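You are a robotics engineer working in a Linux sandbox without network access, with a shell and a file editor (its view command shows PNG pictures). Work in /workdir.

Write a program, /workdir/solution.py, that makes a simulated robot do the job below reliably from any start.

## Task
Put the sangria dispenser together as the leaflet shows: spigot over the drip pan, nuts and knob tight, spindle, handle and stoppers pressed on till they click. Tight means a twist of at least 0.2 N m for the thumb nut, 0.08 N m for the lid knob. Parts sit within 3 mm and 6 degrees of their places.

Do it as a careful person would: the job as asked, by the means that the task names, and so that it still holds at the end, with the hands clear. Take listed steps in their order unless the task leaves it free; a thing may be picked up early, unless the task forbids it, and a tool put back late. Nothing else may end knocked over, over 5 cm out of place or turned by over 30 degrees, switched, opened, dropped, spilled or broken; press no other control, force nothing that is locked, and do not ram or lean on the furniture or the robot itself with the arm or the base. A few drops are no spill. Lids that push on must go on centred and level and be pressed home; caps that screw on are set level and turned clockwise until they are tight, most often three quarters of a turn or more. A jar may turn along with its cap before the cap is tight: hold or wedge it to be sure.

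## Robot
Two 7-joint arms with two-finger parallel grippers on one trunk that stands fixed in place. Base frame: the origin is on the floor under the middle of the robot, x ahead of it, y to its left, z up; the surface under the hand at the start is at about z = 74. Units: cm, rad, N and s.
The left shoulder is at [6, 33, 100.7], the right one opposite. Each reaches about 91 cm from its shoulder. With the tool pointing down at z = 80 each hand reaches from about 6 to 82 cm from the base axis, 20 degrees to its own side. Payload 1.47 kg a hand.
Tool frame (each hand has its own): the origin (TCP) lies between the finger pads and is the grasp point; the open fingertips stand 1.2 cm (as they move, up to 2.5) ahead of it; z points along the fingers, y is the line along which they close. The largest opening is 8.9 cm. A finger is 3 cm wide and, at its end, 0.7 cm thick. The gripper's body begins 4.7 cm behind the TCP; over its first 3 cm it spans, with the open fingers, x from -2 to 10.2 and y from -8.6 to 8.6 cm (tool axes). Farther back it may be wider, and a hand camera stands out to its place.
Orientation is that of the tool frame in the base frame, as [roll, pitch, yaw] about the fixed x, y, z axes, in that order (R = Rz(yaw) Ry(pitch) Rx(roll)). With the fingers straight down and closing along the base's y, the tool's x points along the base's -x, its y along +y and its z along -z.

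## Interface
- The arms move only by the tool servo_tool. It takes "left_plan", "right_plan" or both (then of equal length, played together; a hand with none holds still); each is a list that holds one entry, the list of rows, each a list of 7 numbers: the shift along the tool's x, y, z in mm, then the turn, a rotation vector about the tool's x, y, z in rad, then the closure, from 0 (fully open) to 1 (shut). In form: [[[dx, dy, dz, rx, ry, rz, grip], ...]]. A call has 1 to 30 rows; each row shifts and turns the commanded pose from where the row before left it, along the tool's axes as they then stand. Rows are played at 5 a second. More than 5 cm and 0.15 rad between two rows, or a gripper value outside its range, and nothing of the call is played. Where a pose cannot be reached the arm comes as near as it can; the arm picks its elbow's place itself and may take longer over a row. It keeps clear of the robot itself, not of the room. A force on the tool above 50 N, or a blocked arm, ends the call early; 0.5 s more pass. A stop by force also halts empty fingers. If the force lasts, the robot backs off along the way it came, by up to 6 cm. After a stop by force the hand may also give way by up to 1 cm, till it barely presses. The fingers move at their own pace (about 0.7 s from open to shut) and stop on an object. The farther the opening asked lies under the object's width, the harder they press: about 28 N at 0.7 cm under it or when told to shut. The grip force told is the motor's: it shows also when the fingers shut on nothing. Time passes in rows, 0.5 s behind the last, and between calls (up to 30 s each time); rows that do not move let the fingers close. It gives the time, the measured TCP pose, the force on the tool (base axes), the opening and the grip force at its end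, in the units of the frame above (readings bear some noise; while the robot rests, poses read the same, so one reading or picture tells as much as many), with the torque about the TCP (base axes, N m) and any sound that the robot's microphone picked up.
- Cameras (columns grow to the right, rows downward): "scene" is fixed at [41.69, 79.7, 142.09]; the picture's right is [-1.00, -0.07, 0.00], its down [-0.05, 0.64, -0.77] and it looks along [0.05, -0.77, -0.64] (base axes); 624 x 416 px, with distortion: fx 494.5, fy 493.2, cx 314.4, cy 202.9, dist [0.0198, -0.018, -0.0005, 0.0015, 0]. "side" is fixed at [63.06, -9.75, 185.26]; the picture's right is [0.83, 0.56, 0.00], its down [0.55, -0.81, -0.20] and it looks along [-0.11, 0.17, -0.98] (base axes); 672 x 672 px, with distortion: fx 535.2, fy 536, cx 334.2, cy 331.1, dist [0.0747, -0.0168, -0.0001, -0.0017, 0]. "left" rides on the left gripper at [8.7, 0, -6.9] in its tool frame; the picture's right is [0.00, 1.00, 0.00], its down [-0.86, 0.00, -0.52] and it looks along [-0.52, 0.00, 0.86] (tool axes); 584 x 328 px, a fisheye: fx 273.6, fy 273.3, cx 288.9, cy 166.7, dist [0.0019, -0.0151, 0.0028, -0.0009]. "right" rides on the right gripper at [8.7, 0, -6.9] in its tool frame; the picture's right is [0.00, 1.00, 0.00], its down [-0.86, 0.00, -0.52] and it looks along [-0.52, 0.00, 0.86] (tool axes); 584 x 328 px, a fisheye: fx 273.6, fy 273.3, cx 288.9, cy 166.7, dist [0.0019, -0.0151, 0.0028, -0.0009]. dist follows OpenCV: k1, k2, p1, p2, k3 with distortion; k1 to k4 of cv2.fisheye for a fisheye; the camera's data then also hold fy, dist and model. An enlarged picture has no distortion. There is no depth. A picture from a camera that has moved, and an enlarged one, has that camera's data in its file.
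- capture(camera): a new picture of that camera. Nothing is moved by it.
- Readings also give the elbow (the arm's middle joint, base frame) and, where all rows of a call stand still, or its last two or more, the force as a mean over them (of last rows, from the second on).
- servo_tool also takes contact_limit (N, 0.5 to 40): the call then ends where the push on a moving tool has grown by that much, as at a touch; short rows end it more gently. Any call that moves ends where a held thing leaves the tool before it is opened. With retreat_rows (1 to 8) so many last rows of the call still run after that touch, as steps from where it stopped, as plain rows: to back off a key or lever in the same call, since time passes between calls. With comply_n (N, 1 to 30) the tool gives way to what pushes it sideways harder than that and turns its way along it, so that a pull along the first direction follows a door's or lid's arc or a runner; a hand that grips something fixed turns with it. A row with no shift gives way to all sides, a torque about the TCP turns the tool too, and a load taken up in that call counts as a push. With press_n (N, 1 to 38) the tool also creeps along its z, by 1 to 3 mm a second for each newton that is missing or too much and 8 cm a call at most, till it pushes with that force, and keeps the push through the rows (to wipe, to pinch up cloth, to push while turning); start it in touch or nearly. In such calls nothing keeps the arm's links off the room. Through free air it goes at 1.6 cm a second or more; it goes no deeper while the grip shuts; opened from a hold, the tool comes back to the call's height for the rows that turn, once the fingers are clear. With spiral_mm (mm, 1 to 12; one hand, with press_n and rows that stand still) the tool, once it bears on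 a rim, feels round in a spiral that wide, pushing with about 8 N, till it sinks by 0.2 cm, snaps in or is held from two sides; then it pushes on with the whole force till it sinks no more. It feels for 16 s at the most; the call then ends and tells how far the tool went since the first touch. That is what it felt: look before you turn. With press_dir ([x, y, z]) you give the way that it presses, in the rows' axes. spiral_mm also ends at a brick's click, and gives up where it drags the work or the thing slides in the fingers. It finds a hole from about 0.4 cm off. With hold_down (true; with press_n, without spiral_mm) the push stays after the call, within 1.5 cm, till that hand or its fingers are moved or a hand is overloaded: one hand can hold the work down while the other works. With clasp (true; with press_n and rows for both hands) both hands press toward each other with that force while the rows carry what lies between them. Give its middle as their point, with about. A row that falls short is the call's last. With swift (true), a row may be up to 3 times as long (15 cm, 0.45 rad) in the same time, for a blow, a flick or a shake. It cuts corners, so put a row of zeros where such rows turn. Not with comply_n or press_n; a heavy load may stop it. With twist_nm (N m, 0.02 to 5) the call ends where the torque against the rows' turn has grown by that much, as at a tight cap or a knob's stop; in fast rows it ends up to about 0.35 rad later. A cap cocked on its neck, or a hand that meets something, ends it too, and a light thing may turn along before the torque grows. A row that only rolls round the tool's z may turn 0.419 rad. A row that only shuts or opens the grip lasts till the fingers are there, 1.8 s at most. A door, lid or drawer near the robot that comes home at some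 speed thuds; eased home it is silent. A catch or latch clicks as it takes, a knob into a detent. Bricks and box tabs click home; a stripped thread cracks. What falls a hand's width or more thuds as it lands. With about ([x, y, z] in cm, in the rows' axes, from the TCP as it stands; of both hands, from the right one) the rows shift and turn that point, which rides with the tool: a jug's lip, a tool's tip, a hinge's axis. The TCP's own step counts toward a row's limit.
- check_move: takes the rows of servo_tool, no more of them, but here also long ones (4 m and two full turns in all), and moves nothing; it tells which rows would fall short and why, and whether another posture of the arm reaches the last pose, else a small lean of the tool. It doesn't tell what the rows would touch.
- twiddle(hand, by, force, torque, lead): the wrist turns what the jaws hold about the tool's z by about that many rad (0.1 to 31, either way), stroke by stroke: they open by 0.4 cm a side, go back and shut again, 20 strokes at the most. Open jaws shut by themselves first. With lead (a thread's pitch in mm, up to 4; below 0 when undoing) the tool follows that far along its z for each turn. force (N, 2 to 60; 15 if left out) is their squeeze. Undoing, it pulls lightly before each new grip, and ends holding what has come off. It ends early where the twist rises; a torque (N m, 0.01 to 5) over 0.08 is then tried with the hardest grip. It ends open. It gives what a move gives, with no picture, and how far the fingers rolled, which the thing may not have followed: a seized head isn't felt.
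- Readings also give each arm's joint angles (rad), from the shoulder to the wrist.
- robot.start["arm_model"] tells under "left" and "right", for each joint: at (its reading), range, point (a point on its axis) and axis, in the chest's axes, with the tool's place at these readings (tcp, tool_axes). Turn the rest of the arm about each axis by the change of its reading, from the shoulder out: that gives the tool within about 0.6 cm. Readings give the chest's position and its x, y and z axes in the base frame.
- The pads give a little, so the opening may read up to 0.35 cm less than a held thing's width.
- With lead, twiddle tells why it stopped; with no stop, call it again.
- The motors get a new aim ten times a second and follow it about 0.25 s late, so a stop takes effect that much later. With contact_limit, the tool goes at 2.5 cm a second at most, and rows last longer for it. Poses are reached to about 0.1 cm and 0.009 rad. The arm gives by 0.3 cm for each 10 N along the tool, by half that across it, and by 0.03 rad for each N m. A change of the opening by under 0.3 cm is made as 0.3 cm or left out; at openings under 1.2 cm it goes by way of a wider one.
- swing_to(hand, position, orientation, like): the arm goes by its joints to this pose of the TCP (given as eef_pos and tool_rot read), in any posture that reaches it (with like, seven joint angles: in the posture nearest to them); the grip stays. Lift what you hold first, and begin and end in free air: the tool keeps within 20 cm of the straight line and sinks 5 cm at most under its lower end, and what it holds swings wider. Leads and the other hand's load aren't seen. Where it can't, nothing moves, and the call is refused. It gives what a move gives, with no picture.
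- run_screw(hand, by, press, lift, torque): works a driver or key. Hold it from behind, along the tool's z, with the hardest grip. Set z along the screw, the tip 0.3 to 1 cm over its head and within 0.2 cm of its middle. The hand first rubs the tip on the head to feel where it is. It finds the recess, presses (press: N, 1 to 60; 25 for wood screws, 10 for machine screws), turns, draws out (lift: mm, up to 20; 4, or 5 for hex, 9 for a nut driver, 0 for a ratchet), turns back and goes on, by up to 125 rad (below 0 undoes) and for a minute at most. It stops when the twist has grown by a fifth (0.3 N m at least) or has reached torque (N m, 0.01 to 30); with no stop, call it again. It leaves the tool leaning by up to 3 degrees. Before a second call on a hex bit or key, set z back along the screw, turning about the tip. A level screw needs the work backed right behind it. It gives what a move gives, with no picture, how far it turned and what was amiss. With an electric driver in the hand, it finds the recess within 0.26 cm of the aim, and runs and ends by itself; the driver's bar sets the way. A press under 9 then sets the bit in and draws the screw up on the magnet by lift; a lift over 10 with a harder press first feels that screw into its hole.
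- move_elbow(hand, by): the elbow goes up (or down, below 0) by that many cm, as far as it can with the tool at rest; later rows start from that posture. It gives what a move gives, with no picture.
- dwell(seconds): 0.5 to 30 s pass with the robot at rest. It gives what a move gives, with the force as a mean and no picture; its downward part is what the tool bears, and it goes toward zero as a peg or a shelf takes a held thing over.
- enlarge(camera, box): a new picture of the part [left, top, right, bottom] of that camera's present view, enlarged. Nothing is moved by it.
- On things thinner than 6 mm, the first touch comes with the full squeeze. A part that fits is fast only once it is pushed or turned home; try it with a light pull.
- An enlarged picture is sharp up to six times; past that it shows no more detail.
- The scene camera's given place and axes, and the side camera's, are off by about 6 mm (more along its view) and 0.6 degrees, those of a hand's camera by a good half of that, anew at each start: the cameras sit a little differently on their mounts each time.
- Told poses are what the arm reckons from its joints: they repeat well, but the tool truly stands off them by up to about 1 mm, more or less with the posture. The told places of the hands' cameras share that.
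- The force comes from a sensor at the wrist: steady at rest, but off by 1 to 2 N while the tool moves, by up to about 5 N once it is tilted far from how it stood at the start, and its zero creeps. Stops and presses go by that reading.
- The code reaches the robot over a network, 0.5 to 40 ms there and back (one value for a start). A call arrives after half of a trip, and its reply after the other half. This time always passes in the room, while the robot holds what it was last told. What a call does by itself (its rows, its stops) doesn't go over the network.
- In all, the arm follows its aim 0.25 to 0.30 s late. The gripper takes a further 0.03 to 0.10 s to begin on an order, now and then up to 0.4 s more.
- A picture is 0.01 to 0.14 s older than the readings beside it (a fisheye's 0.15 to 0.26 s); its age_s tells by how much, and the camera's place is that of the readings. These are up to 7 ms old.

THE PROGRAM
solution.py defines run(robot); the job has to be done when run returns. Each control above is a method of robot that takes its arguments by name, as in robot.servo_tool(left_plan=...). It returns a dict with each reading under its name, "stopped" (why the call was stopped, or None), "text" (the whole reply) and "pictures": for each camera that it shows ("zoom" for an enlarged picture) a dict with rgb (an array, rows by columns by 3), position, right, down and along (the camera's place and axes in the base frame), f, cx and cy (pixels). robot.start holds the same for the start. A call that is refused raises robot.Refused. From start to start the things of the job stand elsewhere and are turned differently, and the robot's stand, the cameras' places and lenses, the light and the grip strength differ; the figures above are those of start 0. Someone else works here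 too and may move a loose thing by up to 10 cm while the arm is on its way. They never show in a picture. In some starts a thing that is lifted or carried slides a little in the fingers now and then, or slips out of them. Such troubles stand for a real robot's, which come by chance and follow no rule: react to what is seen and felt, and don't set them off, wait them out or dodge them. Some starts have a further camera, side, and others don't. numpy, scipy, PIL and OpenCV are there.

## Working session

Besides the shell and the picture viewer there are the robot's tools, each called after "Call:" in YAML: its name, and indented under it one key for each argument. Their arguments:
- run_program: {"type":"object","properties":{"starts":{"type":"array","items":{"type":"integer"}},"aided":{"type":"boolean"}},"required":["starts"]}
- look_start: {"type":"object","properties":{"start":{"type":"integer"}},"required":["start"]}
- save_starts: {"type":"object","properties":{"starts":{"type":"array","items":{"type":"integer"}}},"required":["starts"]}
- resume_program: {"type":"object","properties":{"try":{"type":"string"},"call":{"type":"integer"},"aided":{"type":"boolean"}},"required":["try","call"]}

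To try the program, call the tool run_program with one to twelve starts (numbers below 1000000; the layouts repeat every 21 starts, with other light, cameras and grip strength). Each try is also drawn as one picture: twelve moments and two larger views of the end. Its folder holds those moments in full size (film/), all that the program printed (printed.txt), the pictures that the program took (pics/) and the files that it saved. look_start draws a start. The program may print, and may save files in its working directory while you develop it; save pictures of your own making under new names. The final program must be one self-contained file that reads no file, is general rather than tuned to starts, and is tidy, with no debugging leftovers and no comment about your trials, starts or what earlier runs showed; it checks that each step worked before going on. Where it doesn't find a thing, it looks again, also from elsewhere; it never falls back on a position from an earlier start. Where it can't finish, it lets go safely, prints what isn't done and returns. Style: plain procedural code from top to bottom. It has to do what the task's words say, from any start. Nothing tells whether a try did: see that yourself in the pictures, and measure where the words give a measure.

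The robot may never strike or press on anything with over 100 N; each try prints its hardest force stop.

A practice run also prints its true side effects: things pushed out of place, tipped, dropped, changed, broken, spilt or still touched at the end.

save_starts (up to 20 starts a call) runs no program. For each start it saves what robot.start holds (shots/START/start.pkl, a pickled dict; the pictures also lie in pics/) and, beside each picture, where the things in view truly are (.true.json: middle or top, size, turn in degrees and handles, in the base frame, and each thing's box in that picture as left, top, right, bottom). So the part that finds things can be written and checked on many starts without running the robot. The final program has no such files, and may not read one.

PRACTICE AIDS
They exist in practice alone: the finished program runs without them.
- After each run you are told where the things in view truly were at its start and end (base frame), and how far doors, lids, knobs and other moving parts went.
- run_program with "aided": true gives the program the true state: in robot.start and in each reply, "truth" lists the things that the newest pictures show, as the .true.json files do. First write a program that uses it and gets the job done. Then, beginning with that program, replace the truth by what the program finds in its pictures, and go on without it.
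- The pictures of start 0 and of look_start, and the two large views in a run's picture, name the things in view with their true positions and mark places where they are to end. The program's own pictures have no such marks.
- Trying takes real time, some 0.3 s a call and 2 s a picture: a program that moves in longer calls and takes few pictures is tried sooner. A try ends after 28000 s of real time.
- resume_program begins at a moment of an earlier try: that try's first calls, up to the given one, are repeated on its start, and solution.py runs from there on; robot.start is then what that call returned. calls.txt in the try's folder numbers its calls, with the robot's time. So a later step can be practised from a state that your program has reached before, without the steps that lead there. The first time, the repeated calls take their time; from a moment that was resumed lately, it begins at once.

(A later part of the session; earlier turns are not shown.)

```bash
cd /workdir && cat src/a_head.py src/b_kin.py src/c_parts.py
```

```text
"""Assembles the sangria dispenser in the order of its leaflet.

Lengths are in cm and poses are 4 x 4 matrices in the base frame. The parts are found by fitting
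their edges to the hand cameras' pictures, and every move is planned against a model of the table.
"""
import cv2
import numpy as np
from scipy import ndimage
from scipy.sparse.csgraph import dijkstra
from scipy.spatial.distance import cdist
from scipy.spatial.transform import Rotation

HANDS = ("left", "right")
TABLE = 74.0
UP = np.array([0.0, 0.0, 1.0])
OPEN = 8.87
STRETCHED = 0.5  # the elbow joint, where the arm is all but straight

state = {}


class Trouble(Exception):
    """Something did not go as planned."""


# ---------------------------------------------------------------- poses

def unit(v):
    return v / np.maximum(np.linalg.norm(v, axis=-1, keepdims=True), 1e-9)


def frame(position=(0, 0, 0), turn=(0, 0, 0)):
    """The pose at a position, turned by a rotation vector."""
    pose = np.eye(4)
    pose[:3, :3] = cv2.Rodrigues(np.array(turn, float))[0]
    pose[:3, 3] = position
    return pose


def spin(angle):
    return frame(turn=(0, 0, angle))


def shifted(pose, by):
    pose = np.array(pose)
    pose[..., :3, 3] += by
    return pose


def backed(tools, by):
    return tools @ frame((0, 0, -by))


def inverse(pose):
    return np.linalg.inv(pose)


def apply(pose, points):
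    return np.asarray(points, float) @ np.swapaxes(pose[..., :3, :3], -1, -2) + (
        pose[..., None, :3, 3] if np.ndim(points) > 1 else pose[..., :3, 3])


def rotvec(pose):
    return Rotation.from_matrix(pose[..., :3, :3]).as_rotvec()


def wrap(angle):
    return (angle + np.pi) % (2 * np.pi) - np.pi


def yaw_of(pose):
    return np.arctan2(pose[1, 0] - pose[0, 1], pose[0, 0] + pose[1, 1])


def level(pose):
    """The same pose, set exactly upright."""
    return shifted(spin(yaw_of(pose)), pose[:3, 3])


def pointing(heading, lean):
    """A tool that points down, its camera toward the heading, the fingers leaning that way."""
    return spin(heading) @ frame(turn=(0, -lean, 0)) @ np.diag([1.0, -1.0, -1.0, 1.0])


# ---------------------------------------------------------------- the arms

def read_arms(start):
    """Keeps each arm's joints as twists in the base frame, and its camera's lens."""
    chest = frame(start["chest position"])
    chest[:3, :3] = np.array(start["chest axes"]).T
    for hand in HANDS:
        model = start["arm_model"][hand]
        axes = unit(np.array(model["axis"]) @ chest[:3, :3].T)
        points = apply(chest, model["point"])
        twists = np.zeros((7, 4, 4))
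        twists[:, :3, :3] = np.cross(np.eye(3), axes[:, None])
        twists[:, :3, 3] = np.cross(points, axes)
        tool = frame(model["tcp"])
        tool[:3, :3] = Rotation.from_matrix(np.array(model["tool_axes"]).T).as_matrix()
        state[hand] = dict(at=np.array(model["at"]), range=np.array(model["range"]), axes=axes, points=points,
                           twists=twists, tool=chest @ tool, grip=0.0, held=None, mount=np.zeros(6),
                           lens=start["pictures"][hand])


def links(hand, joints):
    """How each link has moved from the model's posture, and the tool's pose."""
    arm = state[hand]
    turn = (np.asarray(joints) - arm["at"])[..., None, None]
    moved = np.eye(4) + np.sin(turn) * arm["twists"] + (1 - np.cos(turn)) * (arm["twists"] @ arm["twists"])
    for i in range(1, 7):
        moved[..., i, :, :] = moved[..., i - 1, :, :] @ moved[..., i, :, :]
    return moved, moved[..., 6, :, :] @ arm["tool"]


def solve(hand, poses, seed=None):
    """Elbow-up joint angles for many tool poses, and each posture's room to its limits (rad)."""
    arm = state[hand]
    poses = np.reshape(poses, (-1, 4, 4))
    joints = np.tile([0.0, 0.2, 0.0, 1.7, 0.0, 1.2, 0.0] if seed is None else np.zeros(7), (len(poses), 1))
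    if seed is None:
        aim = poses[:, :3, 3] - 20 * poses[:, :3, 2] - arm["points"][0]
        joints[:, 0] = np.arctan2(aim[:, 1], aim[:, 0]) * np.sign(arm["axes"][0, 2])
        moved, tool = links(hand, joints)
        roll = np.swapaxes(tool[:, :3, :3], 1, 2) @ poses[:, :3, :3]
        joints[:, 6] = np.arctan2(roll[:, 1, 0] - roll[:, 0, 1], roll[:, 0, 0] + roll[:, 1, 1]) * roll_sign(hand)
    else:
        joints += seed
    free = np.array([1, 1, 0, 1, 1, 1, 1])
    busy = np.arange(len(poses))
    for _ in range(25):
        moved, tool = links(hand, joints[busy])
        miss = np.hstack([(poses[busy, :3, 3] - tool[:, :3, 3]) / 30,
                          rotvec(poses[busy] @ np.swapaxes(tool * [1, 1, 1, 0], 1, 2))])
        off = np.abs(miss).max(1) > 1e-3
        busy, moved, tool, miss = busy[off], moved[off], tool[off], miss[off]
        if not len(busy):
            break
        axes = np.einsum("njab,jb->nja", moved[..., :3, :3], arm["axes"])
        points = np.einsum("njab,jb->nja", moved[..., :3, :3], arm["points"]) + moved[..., :3, 3]
        slope = np.concatenate([np.cross(axes, tool[:, None, :3, 3] - points) / 30, axes], 2) * free[:, None]
        step = (slope @ np.linalg.solve(np.swapaxes(slope, 1, 2) @ slope + 1e-3 * np.eye(6), miss[..., None]))[..., 0]
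        joints[busy] += step / np.maximum(1, np.abs(step).max(1, keepdims=True) / 0.5)
        joints[:, 3] = np.maximum(joints[:, 3], STRETCHED)
    if seed is None:
        joints[:, 6] = wrap(joints[:, 6])
    room = np.minimum(joints - arm["range"][:, 0], arm["range"][:, 1] - joints).min(1)
    room = np.minimum(room, np.minimum(joints[:, 3] - STRETCHED, joints[:, 5]))
    room[busy] = -1
    return joints, room


def roll_sign(hand):
    return np.sign(state[hand]["axes"][6] @ state[hand]["tool"][:3, 2])


# ---------------------------------------------------------------- the parts' shapes

def disc(low, high, radius, hole=0.0, x=0.0, y=0.0, flare=0.0):
    """An upright cylinder, with a hole along its axis or widening upward by flare."""
    return [x, y, low, high, radius, radius, radius, hole, flare]


def slab(low, high, half_x, half_y, corner=0.0, hole=0.0, x=0.0, y=0.0):
    return [x, y, low, high, half_x, half_y, corner, hole, 0.0]


def lying(length, height, slope=0.0):
    """The rest of a part on its side: its origin at a height, its axis rising by slope."""
    return frame((-length / 2, 0, height), (0, np.pi / 2 - slope, 0))


def inverted(height):
    return frame((0, 0, height), (0, np.pi, 0))


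STANDING = np.eye(4)
CORNERS = [(6.6, 6.6), (6.6, -6.6), (-6.6, 6.6), (-6.6, -6.6)]
STAND_X = -3.75
SPIGOT_X = 10.5

# Each kind has its origin at the middle of its underside. solids are opaque and show their edges,
# marks only show their top edges, and bulk is only kept clear of. fold is its symmetry about z
# (0: round), and rests are the ways it may lie on the table, the usual one first.
KINDS = {
    "table": dict(solids=[], marks=[slab(-0.2, 0, 32.3, 41.4)], colour="pale", fold=2, sway=0.15),
    "leaflet": dict(solids=[slab(-0.3, 0, 14.85, 21, x=14.85)], bulk=[slab(-12, 0, 15.5, 21.3, x=14.3)],
                    marks=[slab(0, 0, 4.3, 4, x=x, y=y) for x in (4.9, 13.5, 22.1) for y in (-16, -8, 0, 8, 16)],
                    colour=None, fold=1, sway=0.04, rests=[frame((0, 0, 0.75), (0, -1.178, 0))]),
    "base": dict(solids=[slab(0, 1.8, 12.25, 8.5)] + [disc(1.8, 14.2, 0.4, x=STAND_X + x, y=y) for x, y in CORNERS],
                 marks=[slab(0, 1.8, 2.9, 5.12, x=8.05)], colour="grey", fold=1),
    "shelf": dict(solids=[slab(0, 1.4, 8.5, 8.5, hole=5.6)],
                  marks=[disc(0, 1.4, 0.47, x=x, y=y) for x, y in CORNERS], colour="wood", fold=4),
    "lid": dict(solids=[disc(0, 0.8, 5.5), disc(0.8, 1.8, 6.33), disc(1.8, 2.95, 0.4)], colour="wood", fold=0),
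    "basket": dict(solids=[disc(0, 12.2, 2.2, 1.9)], colour="red", fold=0, rests=[STANDING, lying(12.2, 2.2)]),
    "leg": dict(solids=[disc(0, 9.5, 1.3, 0.52)], colour="wood", fold=0, rests=[STANDING, lying(9.5, 1.3)]),
    "blue stopper": dict(solids=[disc(0, 0.8, 1.77), disc(0.8, 1.88, 2.2)], colour="blue", fold=0,
                         rests=[STANDING, inverted(2.0), lying(2, 1.8, 0.3)]),
    "red stopper": dict(solids=[disc(0, 0.8, 1.77), disc(0.8, 1.88, 2.2)], colour="red", fold=0,
                        rests=[STANDING, inverted(2.0), lying(2, 1.8, 0.3)]),
    "ice tube": dict(solids=[disc(0, 12.2, 2.2, 1.9)], colour="steel", fold=0, rests=[STANDING, lying(12.2, 2.2)]),
    "pan": dict(solids=[slab(0, 1.6, 2.8, 5.0, 0.6)], marks=[slab(0, 1.6, 2.55, 4.75, 0.35)], colour="black", fold=2),
    "nut": dict(solids=[disc(0, 0.42, 0.8, 0.41), disc(0.42, 1.34, 1.38, 0.44)], colour="brass", fold=0,
                rests=[STANDING, lying(1.4, 1.38)]),
    "knob": dict(solids=[disc(0, 1.85, 1.07), disc(1.85, 2.85, 1.58)], colour="black", fold=0,
                 rests=[STANDING, inverted(3.0), lying(3, 1.03, 0.28)]),
    "grate": dict(solids=[slab(0, 1.6, 2.4, 4.6)],
                  marks=[slab(0, 1.6, 2.2, 0.46, y=1.125 * (i - 3.5)) for i in range(8)], colour="steel", fold=2),
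    "handle": dict(solids=[disc(0, 1.03, 0.88), disc(1.03, 3.65, 0.9, flare=0.16)], colour="black", fold=0,
                   rests=[lying(3.65, 0.88, 0.05), STANDING]),
    "jar": dict(solids=[disc(2.4, 4.4, 1.4, 0.92, x=SPIGOT_X)],
                marks=[disc(0, 16, 6.2), disc(0, 16, 5.7), disc(0, 0.8, 6.2), slab(0, 3.4, 1.2, 0.8, x=8.0)]
                + [disc(0, 2.05, r, y=y) for r in (2.3, 2.55) for y in (-2.75, 2.75)],
                bulk=[disc(0.8, 16, 6.2, 5.7), disc(0, 2.05, 5.5), slab(2.2, 4.6, 1.5, 1.0, x=7.6),
                      disc(0.8, 2.4, 0.7, x=SPIGOT_X)], colour=None, fold=1),
    "spindle": dict(solids=[disc(0, 1.8, 0.8), disc(1.8, 2.63, 1.2), disc(2.63, 3.6, 0.24)], colour="steel", fold=0,
                    rests=[lying(3.6, 0.72, 0.25), STANDING]),
}


def outline(shape, radius=None):
    """The corners of a shape's section, counterclockwise; with radius, those of its hole."""
    x, y, _, _, half_x, half_y, corner = shape[:7]
    if radius:
        half_x = half_y = corner = radius
    angle = (np.linspace(0, 1, 13) + np.arange(4)[:, None]) * np.pi / 2
    middles = np.array([[1, 1], [-1, 1], [-1, -1], [1, -1]]) * [half_x - corner, half_y - corner] + [x, y]
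    return (middles[:, None] + corner * np.stack([np.cos(angle), np.sin(angle)], -1)).reshape(-1, 2)


def at_height(points, z):
    return np.column_stack([points, np.full(len(points), z)])


def along(corners, spacing):
    """Evenly spaced points on a line through corners, and its direction at each."""
    steps = np.diff(corners, axis=0)
    run = np.r_[0, np.cumsum(np.linalg.norm(steps, axis=1))]
    count = max(2, int(run[-1] / spacing))
    marks = (np.arange(count) + 0.5) / count * run[-1]
    index = np.searchsorted(run, marks) - 1
    return corners[index] + unit(steps[index]) * (marks - run[index])[:, None], unit(steps[index])


def rims(shape):
    """The lower and the upper outline of a solid."""
    return at_height(outline(shape), shape[2]), at_height(outline(shape, shape[8] and shape[4] + shape[8]), shape[3])


def edges(kind, eye, spacing):
    """Points on the edges that a part may show to an eye, and their directions, in its own frame."""
    loops = [rims(shape)[1] for shape in KINDS[kind].get("marks", [])]
    lines = []
    for shape in KINDS[kind]["solids"]:
        low, high = rims(shape)
        loops += [low, high] + ([at_height(outline(shape, shape[7]), shape[3])] if shape[7] else [])
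        bearing = np.angle((low[:, :2] - eye[:2]) @ [1, 1j] / ((shape[:2] - eye[:2]) @ [1, 1j] + 1e-9))
        if np.ptp(bearing) < 2.5:
            lines += [np.array([low[i], high[i]]) for i in (bearing.argmin(), bearing.argmax())]
    pieces = [along(line, spacing) for line in lines + [np.vstack([loop, loop[:1]]) for loop in loops]]
    return np.vstack([p[0] for p in pieces]), np.vstack([p[1] for p in pieces])


def new_part(kind, pose):
    return dict(kind=kind, pose=pose, on=None, at=np.eye(4), lost=False, judged=False)


def solids_of(parts, keys=("solids", "bulk")):
    """The shapes of some parts, each with the pose that it stands in."""
    return [(part["pose"], shape) for part in parts for key in keys for shape in KINDS[part["kind"]].get(key, [])]


def extent(part):
    """The middle of a part and the radius of a ball around it."""
    shapes = solids_of([part]) or solids_of([part], ["marks"])
    points = apply(part["pose"], np.vstack([rim for _, shape in shapes for rim in rims(shape)]))
    middle = (points.min(0) + points.max(0)) / 2
    return middle, np.linalg.norm(points - middle, axis=1).max()


def distance(points, solids, within=5.0):
    """How far each point is from the nearest solid (below 0: inside it), up to within."""
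    flat = np.reshape(points, (-1, 3))
    nearest = np.full(len(flat), within)
    bounds = flat.min(0, initial=1e9), flat.max(0, initial=-1e9)
    for pose, (x, y, low, high, half_x, half_y, corner, hole, flare) in solids:
        middle = pose[:3] @ [x, y, (low + high) / 2, 1]
        size = np.abs(pose[:3, :3]) @ [half_x, half_y, (high - low) / 2] + within
        if (middle + size < bounds[0]).any() or (middle - size > bounds[1]).any():
            continue
        local = (flat - middle) @ pose[:3, :3]
        near = np.flatnonzero((np.abs(local) < np.array([half_x, half_y, (high - low) / 2]) + within).all(1))
        u, v, w = local[near].T
        a, b = np.abs(u) - half_x + corner, np.abs(v) - half_y + corner
        side = np.hypot(np.maximum(a, 0), np.maximum(b, 0)) + np.minimum(np.maximum(a, b), 0) - corner
        if flare:
            side -= flare * np.clip(0.5 + w / (high - low), 0, 1)
        w = np.abs(w) - (high - low) / 2
        if hole:
            side = np.maximum(side, hole - np.hypot(u, v))
        gap = np.hypot(np.maximum(side, 0), np.maximum(w, 0)) + np.minimum(np.maximum(side, w), 0)
        nearest[near] = np.minimum(nearest[near], gap)
    return nearest.reshape(np.shape(points)[:-1])
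```

```bash
cd /workdir && cat src/d_vision.py src/e_hand.py
```

```text
# ---------------------------------------------------------------- fitting parts to pictures

def make_view(hand, picture):
    axes = Rotation.from_matrix(np.array([picture[k] for k in ("right", "down", "along")]).T).as_matrix()
    told = frame(picture["position"])
    told[:3, :3] = axes
    rgb = cv2.GaussianBlur(np.asarray(picture["rgb"], np.float32), (0, 0), 0.8)
    return dict(hand=hand, told=told, rgb=rgb, log=np.log(rgb + 25), f=picture["f"],
                centre=np.array([picture["cx"], picture["cy"]]), blinds=[])


def camera(view):
    mount = state[view["hand"]]["mount"]
    return view["told"] @ frame(mount[:3], mount[3:])


def project(view, points):
    local = apply(inverse(camera(view)), points)
    return local[..., :2] / np.maximum(local[..., 2:], 1e-3) * view["f"] + view["centre"]


def sample(image, pixels):
    pixels = np.asarray(pixels, np.float32)
    return cv2.remap(image, pixels[..., 0], pixels[..., 1], cv2.INTER_LINEAR, borderMode=cv2.BORDER_REPLICATE)


def in_picture(view, pixels, border=4):
    return ((pixels > border) & (pixels < np.array(view["rgb"].shape[1::-1]) - 1 - border)).all(-1)


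def in_sight(points, eye, solids):
    """Which points no solid hides from the eye."""
    far = np.linalg.norm(eye - points, axis=1)[:, None]
    steps = np.clip(np.hstack([0 * far + np.linspace(0.35, 5, 32) ** 2, far - np.arange(8, 15, 0.6)]), 0.12, far - 1)
    rays = points[:, None] + unit(eye - points)[:, None] * steps[..., None]
    return distance(rays, solids, 0.1).min(1) > -0.015


def shown_edges(parts, view, others):
    """The edge points of some parts that a view can show, and their directions."""
    eye = camera(view)[:3, 3]
    points, ways = [], []
    for part in parts:
        spacing = 5 * np.linalg.norm(eye - part["pose"][:3, 3]) / view["f"]
        own = edges(part["kind"], apply(inverse(part["pose"]), eye), spacing)
        points.append(apply(part["pose"], own[0]))
        ways.append(own[1] @ part["pose"][:3, :3].T)
    points, ways = np.vstack(points), np.vstack(ways)
    seen = in_picture(view, project(view, points))
    seen[seen] = in_sight(points[seen], eye, solids_of(parts + others, ["solids"]) + view["blinds"])
    return points[seen], ways[seen]


def edge_normals(view, points, ways):
    """Where edge points lie in a view, and the directions across their edges."""
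    pixels = project(view, points)
    return pixels, unit(project(view, points + 0.01 * ways) - pixels)[:, ::-1] * [-1, 1]


def edge_profiles(view, pixels, normals, reach):
    """Searches across each edge point: the strength of the edges met, by half pixels, and their exact places."""
    steps = np.arange(-2 * reach - 3, 2 * reach + 4) / 2
    line = pixels[:, None] + steps[:, None] * normals[:, None]
    shade = sum(sample(view["log"], line + k * normals[:, None, ::-1] * [-1, 1]) for k in (-2, 0, 2)) / 3
    slope = np.linalg.norm(shade[:, 4:] - shade[:, :-4], axis=2) / 2
    before, here, after = slope[:, :-2], slope[:, 1:-1], slope[:, 2:]
    strength = ((here >= before) & (here > after)) * here ** 2 / (here ** 2 + 0.02 ** 2)
    place = steps[3:-3] + 0.25 * np.clip((before - after) / np.minimum(before - 2 * here + after, -1e-6), -1, 1)
    return strength * in_picture(view, line[:, 3:-3], 2), place


def edge_slopes(view, points, normals, pivot):
    """How many pixels edge points move across their edges with a shift and a turn in the pivot's axes."""
    eye = camera(view)
    local = apply(inverse(eye), points)
    pull = np.column_stack([normals, -(normals * local[:, :2]).sum(1) / local[:, 2]]) * view["f"] / local[:, 2:]
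    pull = pull @ eye[:3, :3].T @ pivot[:3, :3]
    return np.hstack([pull, np.cross(apply(inverse(pivot), points), pull)])


def fit(parts, views, others, spread, pivot=None):
    """Moves some parts as one till their edges meet those in the views.

    Gives the first one's pose and the share of the edges that do. spread tells how far the parts may be off,
    as a shift and a turn in the pivot's axes.
    """
    pose = parts[0]["pose"]
    pivot = frame(extent(parts[0])[0]) if pivot is None else pivot
    spread = np.asarray(spread) + 1e-6
    total = np.zeros(6)
    random = np.random.default_rng(0)
    for number, scatter in enumerate((1.5, 0.7, 0.3, 0.1, 0, 0, 0)):
        if number % 2 == 0:
            moved = [new_part(part["kind"], pose @ inverse(parts[0]["pose"]) @ part["pose"]) for part in parts]
            shown = [(view, *shown_edges(moved, view, others)) for view in views]
            shown = [entry for entry in shown if len(entry[1])]
            if sum(len(entry[1]) for entry in shown) < 15:
                return pose, 0.0
        since = pose @ inverse(moved[0]["pose"])
        placed = [(view, apply(since, points), ways @ since[:3, :3].T) for view, points, ways in shown]
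        placed = [(view, points, *edge_normals(view, points, ways)) for view, points, ways in placed]
        slopes = np.vstack([edge_slopes(view, points, normals, pivot) for view, points, _, normals in placed])
        trials = random.uniform(-scatter, scatter, (1200 if scatter else 1, 6)) * spread
        trials[0] = 0
        moves = trials @ slopes.T
        reach = int(np.clip(np.percentile(np.abs(moves[:50]), 99), 3, 70))
        profiles = [edge_profiles(view, pixels, normals, reach) for view, _, pixels, normals in placed]
        strength, place = (np.vstack([profile[i] for profile in profiles]) for i in (0, 1))
        rows = np.arange(len(strength))
        if scatter:
            blur = max(2.0, reach / 5)
            merit = ndimage.gaussian_filter1d(ndimage.maximum_filter1d(strength, int(blur) * 2 + 1), blur / 2)
            merit = merit[rows, np.clip(np.rint(2 * (moves + reach)).astype(int), 0, 4 * reach)].mean(1)
            step = trials[np.argmax(merit - 0.005 * (((total + trials) / spread) ** 2).sum(1))]
        else:
            best = np.argmax(strength * np.exp(-0.5 * (place / 2.5) ** 2), axis=1)
            weight, miss, step = strength[rows, best], place[rows, best], np.zeros(6)
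            for _ in range(6):
                trust = weight / (1 + ((miss - slopes @ step) / 1.5) ** 2) ** 2
                step = np.linalg.solve(slopes.T @ (slopes * trust[:, None]) + np.diag(4 / spread ** 2),
                                       slopes.T @ (trust * miss) - 4 * total / spread ** 2)
        total += step
        pose = pivot @ frame(step[:3], step[3:]) @ inverse(pivot) @ pose
        pivot = pivot @ frame(step[:3])
    return pose, float(np.mean(weight * np.exp(-0.5 * ((miss - slopes @ step) / 1.2) ** 2)))


def calibrate(hand, base, views):
    """Fits the mount of a hand's camera so that its views of the base agree. Gives how far each is off."""
    prior = np.diag(np.array([1, 1, 0.1, 0.001, 0.001, 1, 0.4, 0.4, 0.5, 0.007, 0.007, 0.007]) ** -2.0)
    for spread in ([0.5, 0.5, 0.5, 0.004, 0.004, 0.015], [0.2, 0.2, 0.2, 0.005, 0.005, 0.008]):
        pivot, blocks = frame(base["pose"][:3, 3]), []
        for view in views:
            pose, quality = fit([base], [view], [], spread)
            points, ways = shown_edges([base], view, [])
            if quality > 0.45 and len(points) > 150:
                pixels, normals = edge_normals(view, points, ways)
                fitted = project(view, apply(pose @ inverse(base["pose"]), points))
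                block = np.column_stack([edge_slopes(view, points, normals, pivot),
                                         -edge_slopes(view, points, normals, camera(view)),
                                         ((fitted - pixels) * normals).sum(1)])
                blocks.append(block * np.linalg.norm((view["told"] - pivot)[:3, 3]) / view["f"] / len(points) ** 0.5)
        if len(blocks) < 2:
            return np.ones(1)
        total = np.r_[0, 0, base["pose"][2, 3] - TABLE, rotvec(base["pose"] @ inverse(level(base["pose"]))), state[hand]["mount"]]
        misses = np.zeros(len(blocks))
        for _ in range(4):
            rows = np.vstack([block / np.hypot(0.02, miss / 3) for block, miss in zip(blocks, misses)])
            step = np.linalg.solve(rows[:, :12].T @ rows[:, :12] + prior, rows[:, :12].T @ rows[:, 12] - prior @ total)
            misses = np.array([np.linalg.norm(block @ np.r_[step, -1]) for block in blocks])
        base["pose"] = pivot @ frame(step[:3], step[3:6]) @ inverse(pivot) @ base["pose"]
        state[hand]["mount"] = (total + step)[6:]
    return misses


# ---------------------------------------------------------------- finding parts on the table

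def silhouette(view, solids):
    """Which pixels of a view some solids cover."""
    mask = np.zeros(view["rgb"].shape[:2], np.uint8)
    for pose, shape in solids:
        points = apply(pose, np.vstack(rims(shape)))
        points = np.linspace(points, np.roll(points, 1, 0), 8).reshape(-1, 3)
        points = points[apply(inverse(camera(view)), points)[:, 2] > 2]
        if len(points) > 2:
            corners = np.clip(project(view, points), -30000, 30000).astype(np.int32)
            cv2.fillConvexPoly(mask, cv2.convexHull(corners), 1)
    return mask


def ramp(value, low, high):
    return np.clip((value - low) / (high - low), 0, 1)


def colour_map(view, colour):
    """How well each pixel has a colour, judged against the table's own in that view."""
    top = silhouette(view, solids_of(state["table"], ["marks"])) > silhouette(view, view["blinds"])
    pixels, darker = (view["rgb"][top][::7], 50) if top.sum() > 1000 else (view["rgb"].reshape(-1, 3)[::7], 85)
    white = np.median(pixels[pixels.sum(1) >= np.percentile(pixels.sum(1), darker)], axis=0)
    red, green, blue = np.moveaxis(np.log((view["rgb"] + 6) / (white + 6)), -1, 0)
    warm, yellow, light = red - green, green - blue, (red + green + blue) / 3
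    plain = ramp(np.hypot(warm, yellow), 0.4, 0.2)
    return np.float32({
        "wood": lambda: ramp(warm, 0.2, 0.35) * ramp(yellow - 0.3 * warm, -0.05, 0.1) * ramp(yellow - warm, 0.5, 0.25),
        "brass": lambda: np.maximum(ramp(yellow - np.maximum(warm, 0), 0.1, 0.35), 0.8 * ramp(light, 0.1, 0.3)),
        "red": lambda: ramp(warm, 0.3, 0.5) * ramp(yellow - 0.3 * warm, 0.05, -0.1),
        "blue": lambda: ramp(blue - red, 0.4, 0.7),
        "black": lambda: plain * ramp(light, -0.55, -0.9),
        "grey": lambda: plain * ramp(light, -0.25, -0.45),
        "steel": lambda: plain,
        "pale": lambda: 2 * ramp(np.hypot(warm, yellow), 0.2, 0.1) * ramp(light, -0.6, -0.35) - 0.6,
    }[colour]())


def plan_view(views, height, grid, colour):
    """The views' mean edge directions and colour on a level plane, where no known part hides it."""
    coarse = grid.shape[1::-1]
    if grid[1, 0, 0] - grid[0, 0, 0] > 0.2:
        grid = cv2.resize(grid, None, fx=2, fy=2)
    total = np.zeros((*grid.shape[:2], 3), np.float32)
    count = np.zeros(grid.shape[:2], np.float32)
    for view in views:
        pixels = project(view, np.dstack([grid, np.full(grid.shape[:2], TABLE + height)]))
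        free = in_picture(view, pixels) * (1 - sample(view["known"], pixels))
        shade = sample(view["log"], pixels)
        dx, dy = cv2.Sobel(shade, -1, 0, 1) / 8, cv2.Sobel(shade, -1, 1, 0) / 8
        xx, yy, xy = (cv2.transform(product, np.ones((1, 3))) for product in (dx * dx, dy * dy, dx * dy))
        energy = xx + yy + 0.03 ** 2
        tint = sample(view["tint"], pixels) if colour else 0 * xx
        total += np.dstack([(xx - yy) / energy, 2 * xy / energy, tint]) * free[..., None]
        count += free
    return cv2.resize(total / (count[..., None] + 0.2), coarse, interpolation=cv2.INTER_AREA)


def candidates(kind, rest, views, area, count):
    """The likeliest places of a part that rests in a given way, best first, within an area (x0, x1, y0, y1)."""
    shape = KINDS[kind]
    points, ways = edges(kind, apply(inverse(rest), [0, 0.01, 1000]), 0.1)
    points, ways = apply(rest, points), ways @ rest[:3, :3].T
    solids = solids_of([new_part(kind, rest)], ["solids"])
    keep = in_sight(points, np.array([0, 0, 1000]), solids) & (np.abs(ways[:, 2]) < 0.95)
    keep &= (points[:, 2] > 0.5) | (points[:, 2].max() < 0.5)
    points, ways = points[keep], ways[keep]
    size = np.hypot(points[:, 0], points[:, 1]).max()
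    pitch = 0.15 if size < 8 else 0.3 if size < 40 else 0.6
    half = int(size / pitch) + 6
    grid = np.dstack(np.meshgrid(np.arange(area[0] - size, area[1] + size, pitch),
                                 np.arange(area[2] - size, area[3] + size, pitch), indexing="ij"))
    for view in views:
        view["tint"] = shape["colour"] and colour_map(view, shape["colour"])
    layer = np.rint(points[:, 2] / 1.5)
    layers = [k for k in np.unique(layer) if np.mean(layer == k) > 0.025]
    maps = {k: plan_view(views, np.median(points[layer == k, 2]), grid, shape["colour"]) for k in layers}
    main = max(layers, key=lambda k: np.sum(layer == k))
    cells = np.dstack(np.meshgrid(*[np.arange(-half, half + 1) * pitch] * 2, indexing="ij"))
    cells = np.dstack([cells, np.full(cells.shape[:2], np.median(points[layer == main, 2]) - 0.15)])
    inside = np.float32(distance(cells, solids or solids_of([new_part(kind, rest)], ["marks"])) < 0)
    span = 2 * np.pi / (shape["fold"] or 1) if shape["fold"] or abs(rest[2, 2]) < 0.9 else 1e-3
    yaws = np.arange(0, shape.get("sway", span / 2), min(0.2, 3.5 * pitch / size))
    yaws = np.r_[yaws, -yaws[1:]]
    scores = []
    for yaw in yaws:
        cell = np.rint(apply(spin(yaw), points)[:, :2] / pitch).astype(int) + half
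        twice = 2 * (np.arctan2(ways[:, 1], ways[:, 0]) + yaw)
        score = 0
        for k in layers:
            for channel, value in enumerate((-np.cos(twice), -np.sin(twice))):
                kernel = np.zeros_like(inside)
                np.add.at(kernel, tuple(cell[layer == k].T), value[layer == k] / len(points))
                score = score + cv2.filter2D(maps[k][..., channel], -1, kernel, borderType=cv2.BORDER_CONSTANT)
        if shape["colour"]:
            kernel = cv2.warpAffine(inside, cv2.getRotationMatrix2D((half, half), np.degrees(yaw), 1), inside.shape)
            score = np.maximum(score, 0) * cv2.filter2D(maps[main][..., 2], -1, kernel / kernel.sum())
        scores.append(score)
    scores = np.array(scores) * ((grid >= area[0::2]) & (grid <= area[1::2])).all(2)
    found = []
    while len(found) < count and scores.max() > 0.05:
        k, i, j = np.unravel_index(scores.argmax(), scores.shape)
        found.append((scores[k, i, j], frame((*grid[i, j], TABLE), (0, 0, yaws[k])) @ rest))
        near, alike = int(1.2 / pitch), np.abs(wrap((yaws - yaws[k]) * 2 * np.pi / span)) < 0.7
        scores[alike, max(i - near, 0):i + near, max(j - near, 0):j + near] = 0
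    return found


def paint_known(views, parts):
    """Marks in each view what the fingers and the known parts cover, and the table's edge."""
    solids = solids_of(parts, ["solids"])
    solids += [(part["pose"], disc(0, 2, 5.5)) for part in parts if part["kind"] == "jar"]
    for view in views:
        edge = cv2.morphologyEx(silhouette(view, solids_of(state["table"], ["marks"])), cv2.MORPH_GRADIENT, np.ones((7, 7)))
        view["known"] = np.float32(cv2.dilate(silhouette(view, solids + view["blinds"]) | edge, np.ones((5, 5))))


def overlaps(part, others):
    """Whether a part would stand inside another one."""
    points = np.vstack([apply(pose, (np.vstack(rims(shape))[::4] + [shape[0], shape[1], (shape[2] + shape[3]) / 2]) / 2)
                        for pose, shape in solids_of([part])])
    filled = [(pose, [*shape[:7], 0, 0]) for pose, shape in solids_of(others)]
    return distance(points, filled).min() < 0


def loose_spread(part, reach):
    """How a part that lies on the table may be off: in x and y, and in its yaw unless it is round."""
    is_round = KINDS[part["kind"]]["fold"] == 0 and abs(part["pose"][2, 2]) > 0.9
    return np.array([reach, reach, 0, 0, 0, 0 if is_round else 0.8 * reach / extent(part)[1]])


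def search(kind, views, others, area, rests=None, close=False):
    """The best matches of a kind of part in some views, best first, as (merit, pose, share of edges seen)."""
    paint_known(views, others)
    found = []
    for rest in rests or KINDS[kind].get("rests", [STANDING])[:1]:
        likely = candidates(kind, rest, views, area, 10 if abs(rest[2, 2]) < 0.3 else 5)
        for score, pose in likely:
            if found and score < 0.5 * likely[0][0]:
                break
            part, quality = new_part(kind, pose), 0.0
            for reach in (0.4, 0.7) if close else (0.4,):
                pose, better = fit([part], views, others, loose_spread(part, reach))
                if better > quality:
                    part["pose"], quality = pose, better
            if kind == "table" or not overlaps(part, others):
                found.append((np.sqrt(score * quality), part["pose"], quality))
    return sorted(found, key=lambda match: -match[0])


# ---------------------------------------------------------------- the robot's shape

CAMERA = frame((8.72, 0, -6.91), (0, -0.543, 0)) @ spin(np.pi / 2)


def tip(width):
    """How far the fingertips stand ahead of the TCP at an opening."""
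    return np.sqrt(5.5 ** 2 - (width / 2 - 0.9) ** 2) - 3.0


def finger_solids(tool, width):
    end = tip(width)
    return [(tool, shape) for side in (-1, 1) for shape in (
        slab(end - 3.9, end + 0.05, 1.6, 0.4, y=side * (width / 2 + 0.42)),
        slab(end - 7, end - 0.8, 1.1, 0.8, y=side * (width / 2 + 0.85)),
        slab(end - 9, end - 3.8, 1.2, 2.0, y=side * (width / 2 + 2.2)))]


def finger_balls(width):
    """Balls (x, y, z, radius) that fill the fingers, in the tool's frame."""
    y, z = width / 2, tip(width)
    one = [(x, y + 0.35, z - 0.35, 0.35) for x in (-1.15, -0.4, 0.4, 1.15)]
    one += [(x, y + out, z, 0) for x in (-1.5, 1.5) for out in (0, 0.7)]
    one += [(x, y + 0.65, z - back, 0.65) for x in (-0.85, 0.85) for back in (1.4, 2.4, 3.4)]
    return np.vstack([one, np.multiply(one, [1, -1, 1, 1])])


def body_balls(width):
    """Balls that fill the knuckles, the gripper's body and its camera."""
    y, z = width / 2, tip(width)
    one = [(x, y + 0.8, z - 4.4, 0.7) for x in (-0.7, 0.7)]
    one += list(np.linspace((0, y + 1.3, z - 4.7, 0.75), (0, 4.6 + 0.35 * width, -4.3 - 0.029 * width ** 2, 1.0), 4))
    one += [(x, side, -5.4, 0.8) for x in (-1.3, 2.1) for side in (1.5, 4.2)]
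    one += [(0.4, 3.2, -7.6, 2.5), (0, 1.8, -11, 3.5), (-4.7, 0.9, -8.8, 1.1)]
    middle = [(0.4, 0, -7.2, 2.6), (0, 0, -15, 4.3), (0, 0, -19.5, 4.8), (0, 0, -24.7, 5.5), (-4, 0, -10.8, 2.2),
              (9.4, 0, -8.1, 2.5), (6.5, 0, -10.2, 1.6), (4.2, 0, -11.8, 1.6)]
    return np.vstack([one, np.multiply(one, [1, -1, 1, 1]), middle])


def placed_balls(poses, balls):
    centres = apply(poses, balls[:, :3])
    return np.concatenate([centres, np.broadcast_to(balls[:, 3:], (*centres.shape[:-1], 1))], -1)


def arm_balls(hand, joints):
    """Balls around the forearm and the elbow, in the base frame, wide enough for the elbow's own sway."""
    arm = state[hand]
    back = unit(arm["axes"][4] * ((arm["points"][3] - arm["points"][4]) @ arm["axes"][4]))
    balls = [(*(arm["points"][4] + length * back), 6.5 + length / 12) for length in (0, 7, 14, 21, 28)]
    return placed_balls(links(hand, joints)[0][..., 3, :, :], np.array(balls + [(*arm["points"][3], 10)]))


def shoulder_balls(hand, joints):
    """Balls around an arm's column and upper arm."""
    shoulder, elbow = state[hand]["points"][0], arm_balls(hand, joints)[-1, :3]
    return at_height(np.vstack([np.linspace(shoulder - 20 * UP, shoulder, 3), np.linspace(shoulder, elbow, 4)]), 11)


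def part_points(parts):
    """Points all over some parts, in the base frame."""
    points = []
    for pose, shape in solids_of(parts):
        low, high = rims(shape)
        for share in np.linspace(0, 1, 2 + int((shape[3] - shape[2]) / 2.5)):
            loop = low + share * (high - low)
            points.append(apply(pose, along(np.vstack([loop, loop[:1]]), min(2, shape[4] + 0.3))[0]))
    return np.vstack(points)


def gap(balls, solids, within=3.0):
    """For each set of balls, how far it keeps from the solids, up to within."""
    if not balls.size:
        return np.zeros(balls.shape[:-2])
    reach = within + balls[..., 3].max()
    return np.minimum((distance(balls[..., :3], solids, reach) - balls[..., 3]).min(-1), within)


def gap_between(balls, others):
    """For each set of balls, how far it keeps from other balls."""
    apart = cdist(balls[..., :3].reshape(-1, 3), others[:, :3]) - others[:, 3]
    return (apart.min(1).reshape(balls.shape[:-1]) - balls[..., 3]).min(-1)
```

```bash
cd /workdir && cat src/f_move.py src/g_survey.py
```

```text
# ---------------------------------------------------------------- moving and looking

def call(name, **arguments):
    """Makes a call and keeps its readings. A held part goes along with its hand."""
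    reply = getattr(state["robot"], name)(**arguments)
    state["read"].update(reply, pictures=reply.get("pictures", {}))
    state["heard"] += reply["text"].count("heard: snap") + reply["text"].count("heard: click")
    trace(name, arguments, reply)  # DEV
    for hand in HANDS:
        held = state[hand]["held"]
        if held:
            move_part(held["part"], tool_pose(hand) @ held["pose"])
            if reading(hand, "width") < max(0.5 * held["width"], held["width"] - 0.8):
                held["width"], held["part"]["lost"] = 0.0, True
                raise Trouble(f"the {held['part']['kind']} slipped out of the fingers")
    return reply


def reading(hand, name):
    return np.array(state["read"][f"{hand}_{name}"], float)


def tool_pose(hand):
    return frame(reading(hand, "eef_pos"), Rotation.from_euler("xyz", reading(hand, "tool_rot")).as_rotvec())


def other(hand):
    return HANDS[hand == "left"]


def family(part):
    """A part and all that is mounted on it."""
    return [part] + [member for child in state["parts"] if child["on"] is part for member in family(child)]


def without(parts, left_out):
    return [part for part in parts if not any(part is one for one in left_out)]


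def move_part(part, pose):
    change = pose @ inverse(part["pose"])
    for member in family(part):
        member["pose"] = change @ member["pose"]


def carried(hand):
    return family(state[hand]["held"]["part"]) if state[hand]["held"] else []


def known_parts(*left_out):
    return without([part for part in state["parts"] if not part["lost"]], left_out)


def obstacles(*left_out):
    return state["room"] + solids_of(known_parts(*left_out))


def robot_balls(hand, joints, width):
    tools = links(hand, joints)[1]
    return np.concatenate([placed_balls(tools, np.vstack([finger_balls(width), body_balls(width)])),
                           arm_balls(hand, joints)], -2)


def whole_arm(hand, joints):
    """Balls around all of an arm and the trunk, as the other arm has to keep clear of them."""
    trunk = [(0, 0, z, 8) for z in range(90, 150, 10)]
    return np.vstack([robot_balls(hand, joints, reading(hand, "width")) + [0, 0, 0, 1], shoulder_balls(hand, joints), trunk])


def load_balls(hand):
    """Points on what a hand carries, in the tool's frame."""
    points = apply(inverse(tool_pose(hand)), part_points(carried(hand))) if carried(hand) else np.zeros((0, 3))
    return at_height(points, 0)


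def clearance(hand, joints, other_arm):
    """How far an arm and its load keep from everything else, in each of many postures."""
    balls = np.concatenate([robot_balls(hand, joints, reading(hand, "width")),
                            placed_balls(links(hand, joints)[1], load_balls(hand))], 1)
    return np.minimum(gap(balls, obstacles(*carried(hand))), gap_between(balls, other_arm))


def swing(hand, goal):
    """Goes straight to a posture, in as many swings as keep the tool near their chords."""
    start = reading(hand, "joint angles")
    ends = links(hand, np.linspace(start, goal, 3))[1][:, :3, 3]
    sag = ends[:, 2].min() < ends[::2, 2].min() - 3
    for joints in np.linspace(start, goal, 2 + int(sag or np.linalg.norm(ends[1] - ends[::2].mean(0)) > 14))[1:]:
        tool = links(hand, joints)[1]
        try:
            reply = call("swing_to", hand=hand, position=tool[:3, 3].tolist(), like=joints.tolist(),
                         orientation=Rotation.from_matrix(tool[:3, :3]).as_euler("xyz").tolist())
        except state["robot"].Refused:
            log("swing refused", hand, start, joints)  # DEV
            move(hand, *links(hand, np.linspace(reading(hand, "joint angles"), joints, 12))[1][1:])
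            continue
        if reply["stopped"]:
            raise Trouble(f"a swing was stopped: {reply['stopped']}")


def detours(hand, end):
    """Postures above and behind one end of a way."""
    tool = links(hand, end)[1]
    inward = unit((state[hand]["points"][0] - tool[:3, 3]) * [1, 1, 0])
    aside = np.cross(UP, inward)
    shifts = [high * UP + way for high in (3, 8, 15, 24) for way in (0, 6 * inward, -6 * inward, 6 * aside, -6 * aside)]
    joints, room = solve(hand, [backed(tool, 6)] + [shifted(tool, by) for by in shifts], end)
    raised = [end + by * np.array([0, -1, 0, 0, 0, 1, 0]) for by in (0.1, 0.25, 0.5)]
    return [*joints[room > 0.03], *raised, np.r_[end[0], state[hand]["home"][1:6], end[6]]]


def route(hand, goal):
    """The quickest clear way to a posture: straight, or by way of raised postures. None if there is none."""
    start = reading(hand, "joint angles")
    other_arm = whole_arm(other(hand), reading(other(hand), "joint angles"))
    stops = np.array([start, goal, state[hand]["home"], *detours(hand, start), *detours(hand, goal)])
    room = clearance(hand, stops, other_arm)
    stops = np.vstack([stops[:2], stops[2:][room[2:] > min(room[:2].min(), 1)]])
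    margins = {}

    def margin(a, b):
        """The share of the wanted clearance that a swing keeps. Near the way's ends less is wanted."""
        if (a, b) not in margins:
            steps = np.linspace(stops[a], stops[b], 3 + int(np.abs(stops[a] - stops[b]).max() / 0.025))
            tools = links(hand, steps)[1][:, :3, 3]
            wanted, allowed = np.full(len(steps), 2.5), np.zeros(len(steps))
            for end in (0, 1):
                apart = np.linalg.norm(tools - links(hand, stops[end])[1][:3, 3], axis=1)
                wanted = np.minimum(wanted, np.clip(room[end] - 0.2, 0.05, 1.5) + 0.15 * apart)
                allowed = np.minimum(allowed, room[end] - 0.3 + 0.15 * apart if end in (a, b) else 0)
            margins[a, b] = ((clearance(hand, steps, other_arm) - allowed) / wanted).min()
        return margins[a, b]

    for share in (1, 0.6, 0.3):
        times = 0.7 + cdist(stops, stops, "chebyshev")
        while (before := dijkstra(times, indices=0, return_predecessors=True)[1])[1] >= 0:
            way = [1]
            while way[0]:
                way.insert(0, before[way[0]])
            swings = sorted(sorted(pair) for pair in zip(way, way[1:]))
            blocked = next((pair for pair in swings if margin(*pair) < share), None)
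            if blocked is None:
                return stops[way[1:]]
            times[blocked, blocked[::-1]] = np.inf
    return None


def travel(hand, goal, alone=True):
    """Takes an arm through free air to a posture, the other arm out of its way first."""
    if alone:
        park(other(hand))
    if np.abs(goal - reading(hand, "joint angles")).max() < 0.01:
        return
    stops = route(hand, goal)
    if stops is None:
        raise Trouble(f"the {hand} arm has no clear way")
    for joints in stops:
        swing(hand, joints)


def park(hand):
    if np.linalg.norm((tool_pose(hand) - links(hand, state[hand]["home"])[1])[:3, 3]) > 2:
        travel(hand, state[hand]["home"], alone=False)


def play(hand, rows, **options):
    """Plays rows on one hand. Only a stop that the options ask for is no trouble."""
    for first in range(0, len(rows), 30):
        plan = [[*map(float, row), state[hand]["grip"]] for row in rows[first:first + 30]]
        reply = call("servo_tool", **{hand + "_plan": [plan]}, **options)
        if reply["stopped"] and not options:
            raise Trouble(f"a move was stopped: {reply['stopped']}")
        if reply["stopped"]:
            break
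    return reply


def move(hand, *poses, step=4.0, turn=0.14, **options):
    """Takes the tool through some poses on straight lines. Tells whether a touch or a twist ended it."""
    rows, last = [], tool_pose(hand)
    for pose in poses:
        change = inverse(last) @ pose
        shift, swivel = change[:3, 3], rotvec(change)
        count = int(max(np.linalg.norm(shift) / step, np.linalg.norm(swivel) / turn)) + 1
        rows += [np.r_[10 * shift @ frame(turn=swivel * i / count)[:3, :3], swivel] / count for i in range(count)]
        last = pose
    stopped = play(hand, rows, **options)["stopped"]
    if not stopped and not options and np.linalg.norm((tool_pose(hand) - last)[:3, 3]) > 1:
        raise Trouble(f"the {hand} arm fell short")
    return bool(stopped)


def centre(hand, point, target):
    """Shifts the tool, without turning it, till a point of its frame is at a target."""
    for _ in range(3):
        miss = target - apply(tool_pose(hand), point)
        if np.linalg.norm(miss * [1, 1, 0.5]) < 0.05:
            break
        move(hand, shifted(tool_pose(hand), miss))


def set_opening(hand, width):
    state[hand]["grip"] = float(np.clip(1 - width / OPEN, 0, 1))
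    call("servo_tool", **{hand + "_plan": [[[0, 0, 0, 0, 0, 0, state[hand]["grip"]]]]})


def snap(hand, box):
    view = make_view(hand, call("enlarge", camera=hand, box=[int(edge) for edge in box])["pictures"]["zoom"])
    view["blinds"] = finger_solids(tool_pose(hand), reading(hand, "width"))
    return view


def look(hand, point, radius):
    """An enlarged view of what lies around a point, from where the hand is."""
    if "zoom" not in state["read"].get("pictures", ()):
        call("dwell", seconds=0.5)
    lens = state[hand]["lens"]
    local = apply(inverse(tool_pose(hand) @ CAMERA), point)
    pixel = [lens["cx"], lens["cy"]] + lens["f"] * np.arccos(unit(local)[2]) * unit(local[:2])
    half = int(np.clip(lens["f"] * np.arctan(radius / np.linalg.norm(local)), 50, 150))
    pixel = np.clip(np.rint(pixel), half, np.array(lens["rgb"].shape[1::-1]) - half)
    return snap(hand, np.r_[pixel - half, pixel + half])


def viewpoints(hand, point, far, seen):
    """Postures that have a point in clear sight from so far away, best first, with their costs and tool poses."""
    leans = np.repeat([-0.1, 0.2, 0.45, 0.7, 0.95, 1.2], 16)
    tools = np.array([pointing(i * np.pi / 8, lean) for i, lean in enumerate(leans)])
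    sight = (tools @ CAMERA @ frame(turn=(0.2, 0, 0)))[:, :3, 2]
    tools = shifted(tools, point - far * sight - (tools @ CAMERA)[:, :3, 3])
    joints, room = solve(hand, tools)
    solids = solids_of(known_parts(*seen, *carried(hand)))
    rays = point - sight[:, None] * np.linspace(3, far, 30)[:, None]
    cost = np.arccos(-sight[:, 2]) + 0.08 * np.abs(joints - reading(hand, "joint angles")).max(1)
    cost += 2 * (1 - distance(rays, solids, 2.0).min(1) / 2)
    cost += 2 * ramp(apply(tools, [0, 0, -24.7])[:, 0], 15, 0)
    fits = (room > 0.1) & (clearance(hand, joints, whole_arm(other(hand), state[other(hand)]["home"])) > 2.5)
    return [(cost[i], hand, joints[i], tools[i]) for i in np.argsort(cost) if fits[i]]


def look_around(point, radius, count, hands=HANDS, seen=(), unlike=()):
    """Views of a place from several sides."""
    far = np.clip(18 + 2 * radius, 24, 45)
    options = [option for hand in hands for option in viewpoints(hand, point, far, seen)]
    views = []
    for _ in range(min(count, len(options))):
        taken = [unit(camera(view)[:3, 3] - point) for view in [*unlike, *views]]
        costs = [cost + sum(3 * max(0, 0.6 - np.linalg.norm(unit((tool @ CAMERA)[:3, 3] - point) - way)) for way in taken)
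                 + 0.5 * (bool(views) and hand != views[-1]["hand"]) for cost, hand, _, tool in options]
        _, hand, joints, _ = options.pop(int(np.argmin(costs)))
        travel(hand, joints)
        views.append(look(hand, point, radius))
    return views


# ---------------------------------------------------------------- knowing where things are

LOOSE = ["shelf", "lid", "basket", "leg", "leg", "leg", "leg", "blue stopper", "red stopper", "ice tube", "pan",
         "nut", "nut", "nut", "nut", "knob", "grate", "handle", "jar", "spindle"]


def named(kind):
    return [part for part in state["parts"] if part["kind"] == kind]


def table_area(point=None, reach=0.0):
    """The table's top, or its part around a point, as (x0, x1, y0, y1)."""
    middle = state["table"][0]["pose"][:2, 3]
    low, high = middle - [32.3, 41.4], middle + [27, 41.4]
    if point is not None:
        low, high = np.clip(point[:2] - reach, low, high - 1), np.clip(point[:2] + reach, low + 1, high)
    return np.array([low[0], high[0], low[1], high[1]])


def overview():
    """Views of the whole table, from high above it."""
    views = []
    for x, lean in ((46, 0.1), (55, 0.6)):
        for hand, y in zip(HANDS, (22, -22)):
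            travel(hand, solve(hand, shifted(pointing(0, lean), [x, y, 118]))[0][0], alone=False)
            call("dwell", seconds=0.5)
            views += [snap(hand, [left, 0, left + 250, 250]) for left in (55, 275)]
    return views


def find_fixture(kind, views, area):
    found = search(kind, views, state["parts"], area)
    if not found:
        raise Trouble(f"the {kind} is not to be seen")
    return new_part(kind, found[0][1])


def survey():
    """Finds the table and the base, fits the cameras' mounts on the base, then finds the loose parts."""
    floor = (np.eye(4), slab(0, TABLE, 300, 300))
    state.update(parts=[], table=[], reserved=[], room=[floor, (np.eye(4), slab(TABLE, TABLE + 17, 300, 300))])
    views = overview()
    state["table"] = [find_fixture("table", views, np.array([40, 85, -25, 25]))]
    table = state["table"][0]["pose"]
    for kind in ("leaflet", "base"):
        state["parts"].append(find_fixture(kind, views, table_area()))
    base = named("base")[0]
    poses = []
    for hand in HANDS:
        views += look_around(base["pose"][:3, 3] + 3 * UP, 12, 4, [hand], [base])
        fitted = dict(base)
        if np.median(calibrate(hand, fitted, [view for view in views if view["hand"] == hand])) > 0.15:
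            raise Trouble(f"the {hand} camera's views of the base do not agree")
        poses.append(fitted["pose"])
        log("calib", hand, fitted["pose"][:3, 3], yaw_of(fitted["pose"]), state[hand]["mount"])  # DEV
    base["pose"] = frame((*np.mean(poses, axis=0)[:2, 3], TABLE), (0, 0, yaw_of(sum(poses))))
    doubtful = []
    for kind in LOOSE:
        found = search(kind, views, known_parts(), table_area())
        part = new_part(kind, found[0][1] if found else np.eye(4))
        part["lost"] = not found or found[0][0] < 0.2
        log("found", kind, [(np.round(f[1][:2, 3], 1).tolist(), round(float(f[0]), 2), round(f[2], 2)) for f in found[:3]])  # DEV
        state["parts"].append(part)
        if part["lost"] or found[0][0] < 0.45 or abs(part["pose"][2, 2]) < 0.9:
            doubtful.append(part)
    state["room"] = [floor, (table, slab(0, 150, 20, 300, x=53))]
    state["room"] += [(table, slab(0, high, 33, 50, y=side * far)) for side in (-1, 1) for high, far in ((3.5, 97), (10, 103))]
    for part in doubtful:
        locate(part, views)


def recognise(part, views, area, rests):
    """Notes the pose of a part if some close views show it within an area. Tells whether they do."""
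    found = search(part["kind"], views, known_parts(*family(part)), area, rests, close=True) if views else []
    found.sort(key=lambda match: -match[0] * match[2])
    log("confirm", part["kind"], area[::2] + 4, len(views), [(np.round(f[1][:2, 3], 1).tolist(), np.round(f[1][:2, 2], 1).tolist(), round(float(f[0]), 2), round(f[2], 2)) for f in found[:2]])  # DEV
    part["lost"] = not (found and found[0][0] > 0.25 and found[0][2] > 0.42)
    if not part["lost"]:
        fold = KINDS[part["kind"]]["fold"] or 1
        poses = [found[0][1] @ spin(2 * np.pi * i / fold) for i in range(fold)]
        move_part(part, max(poses, key=lambda pose: pose[:3, 0] @ part["pose"][:3, 0]))
    return not part["lost"]


def confirm(part, pose, rests):
    """Looks closely at a likely place of a part. Tells whether it is there."""
    middle, radius = extent(new_part(part["kind"], pose))
    state["parts"].append(new_part(part["kind"], pose))
    try:
        views = look_around(middle, radius + 3, 2, seen=state["parts"][-1:])
    finally:
        state["parts"].pop()
    return recognise(part, views, table_area(middle, 4), rests)


def locate(part, views=None):
    """Finds a loose part: in the views at hand or around its last place, then anywhere on the table."""
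    kind, last = part["kind"], extent(part)[0]
    part["lost"] = True
    rests = KINDS[kind].get("rests", [STANDING])
    tried = []
    for attempt in range(3):
        area = table_area()
        if attempt == 0 and views:
            shown, ways = views, rests[:1]
        elif attempt == 0:
            shown, ways, area = look_around(np.r_[last[:2], TABLE + 2], 16, 2), rests, table_area(last, 16)
        elif attempt == 1:
            shown, ways = overview(), rests
        else:
            shown = [view for x in np.linspace(*area[:2], 5)[1::2] for y in np.linspace(*area[2:], 7)[1::2]
                     for view in look_around(np.array([x, y, TABLE]), 20, 1)]
        for _, pose, _ in search(kind, shown, known_parts(*family(part)), area, ways)[:3] if shown else []:
            if all(np.linalg.norm(pose[:3, 3] - place) > 3 for place in tried):
                if confirm(part, pose, ways):
                    return
                tried.append(pose[:3, 3])
    raise Trouble(f"the {kind} is not to be found")
```

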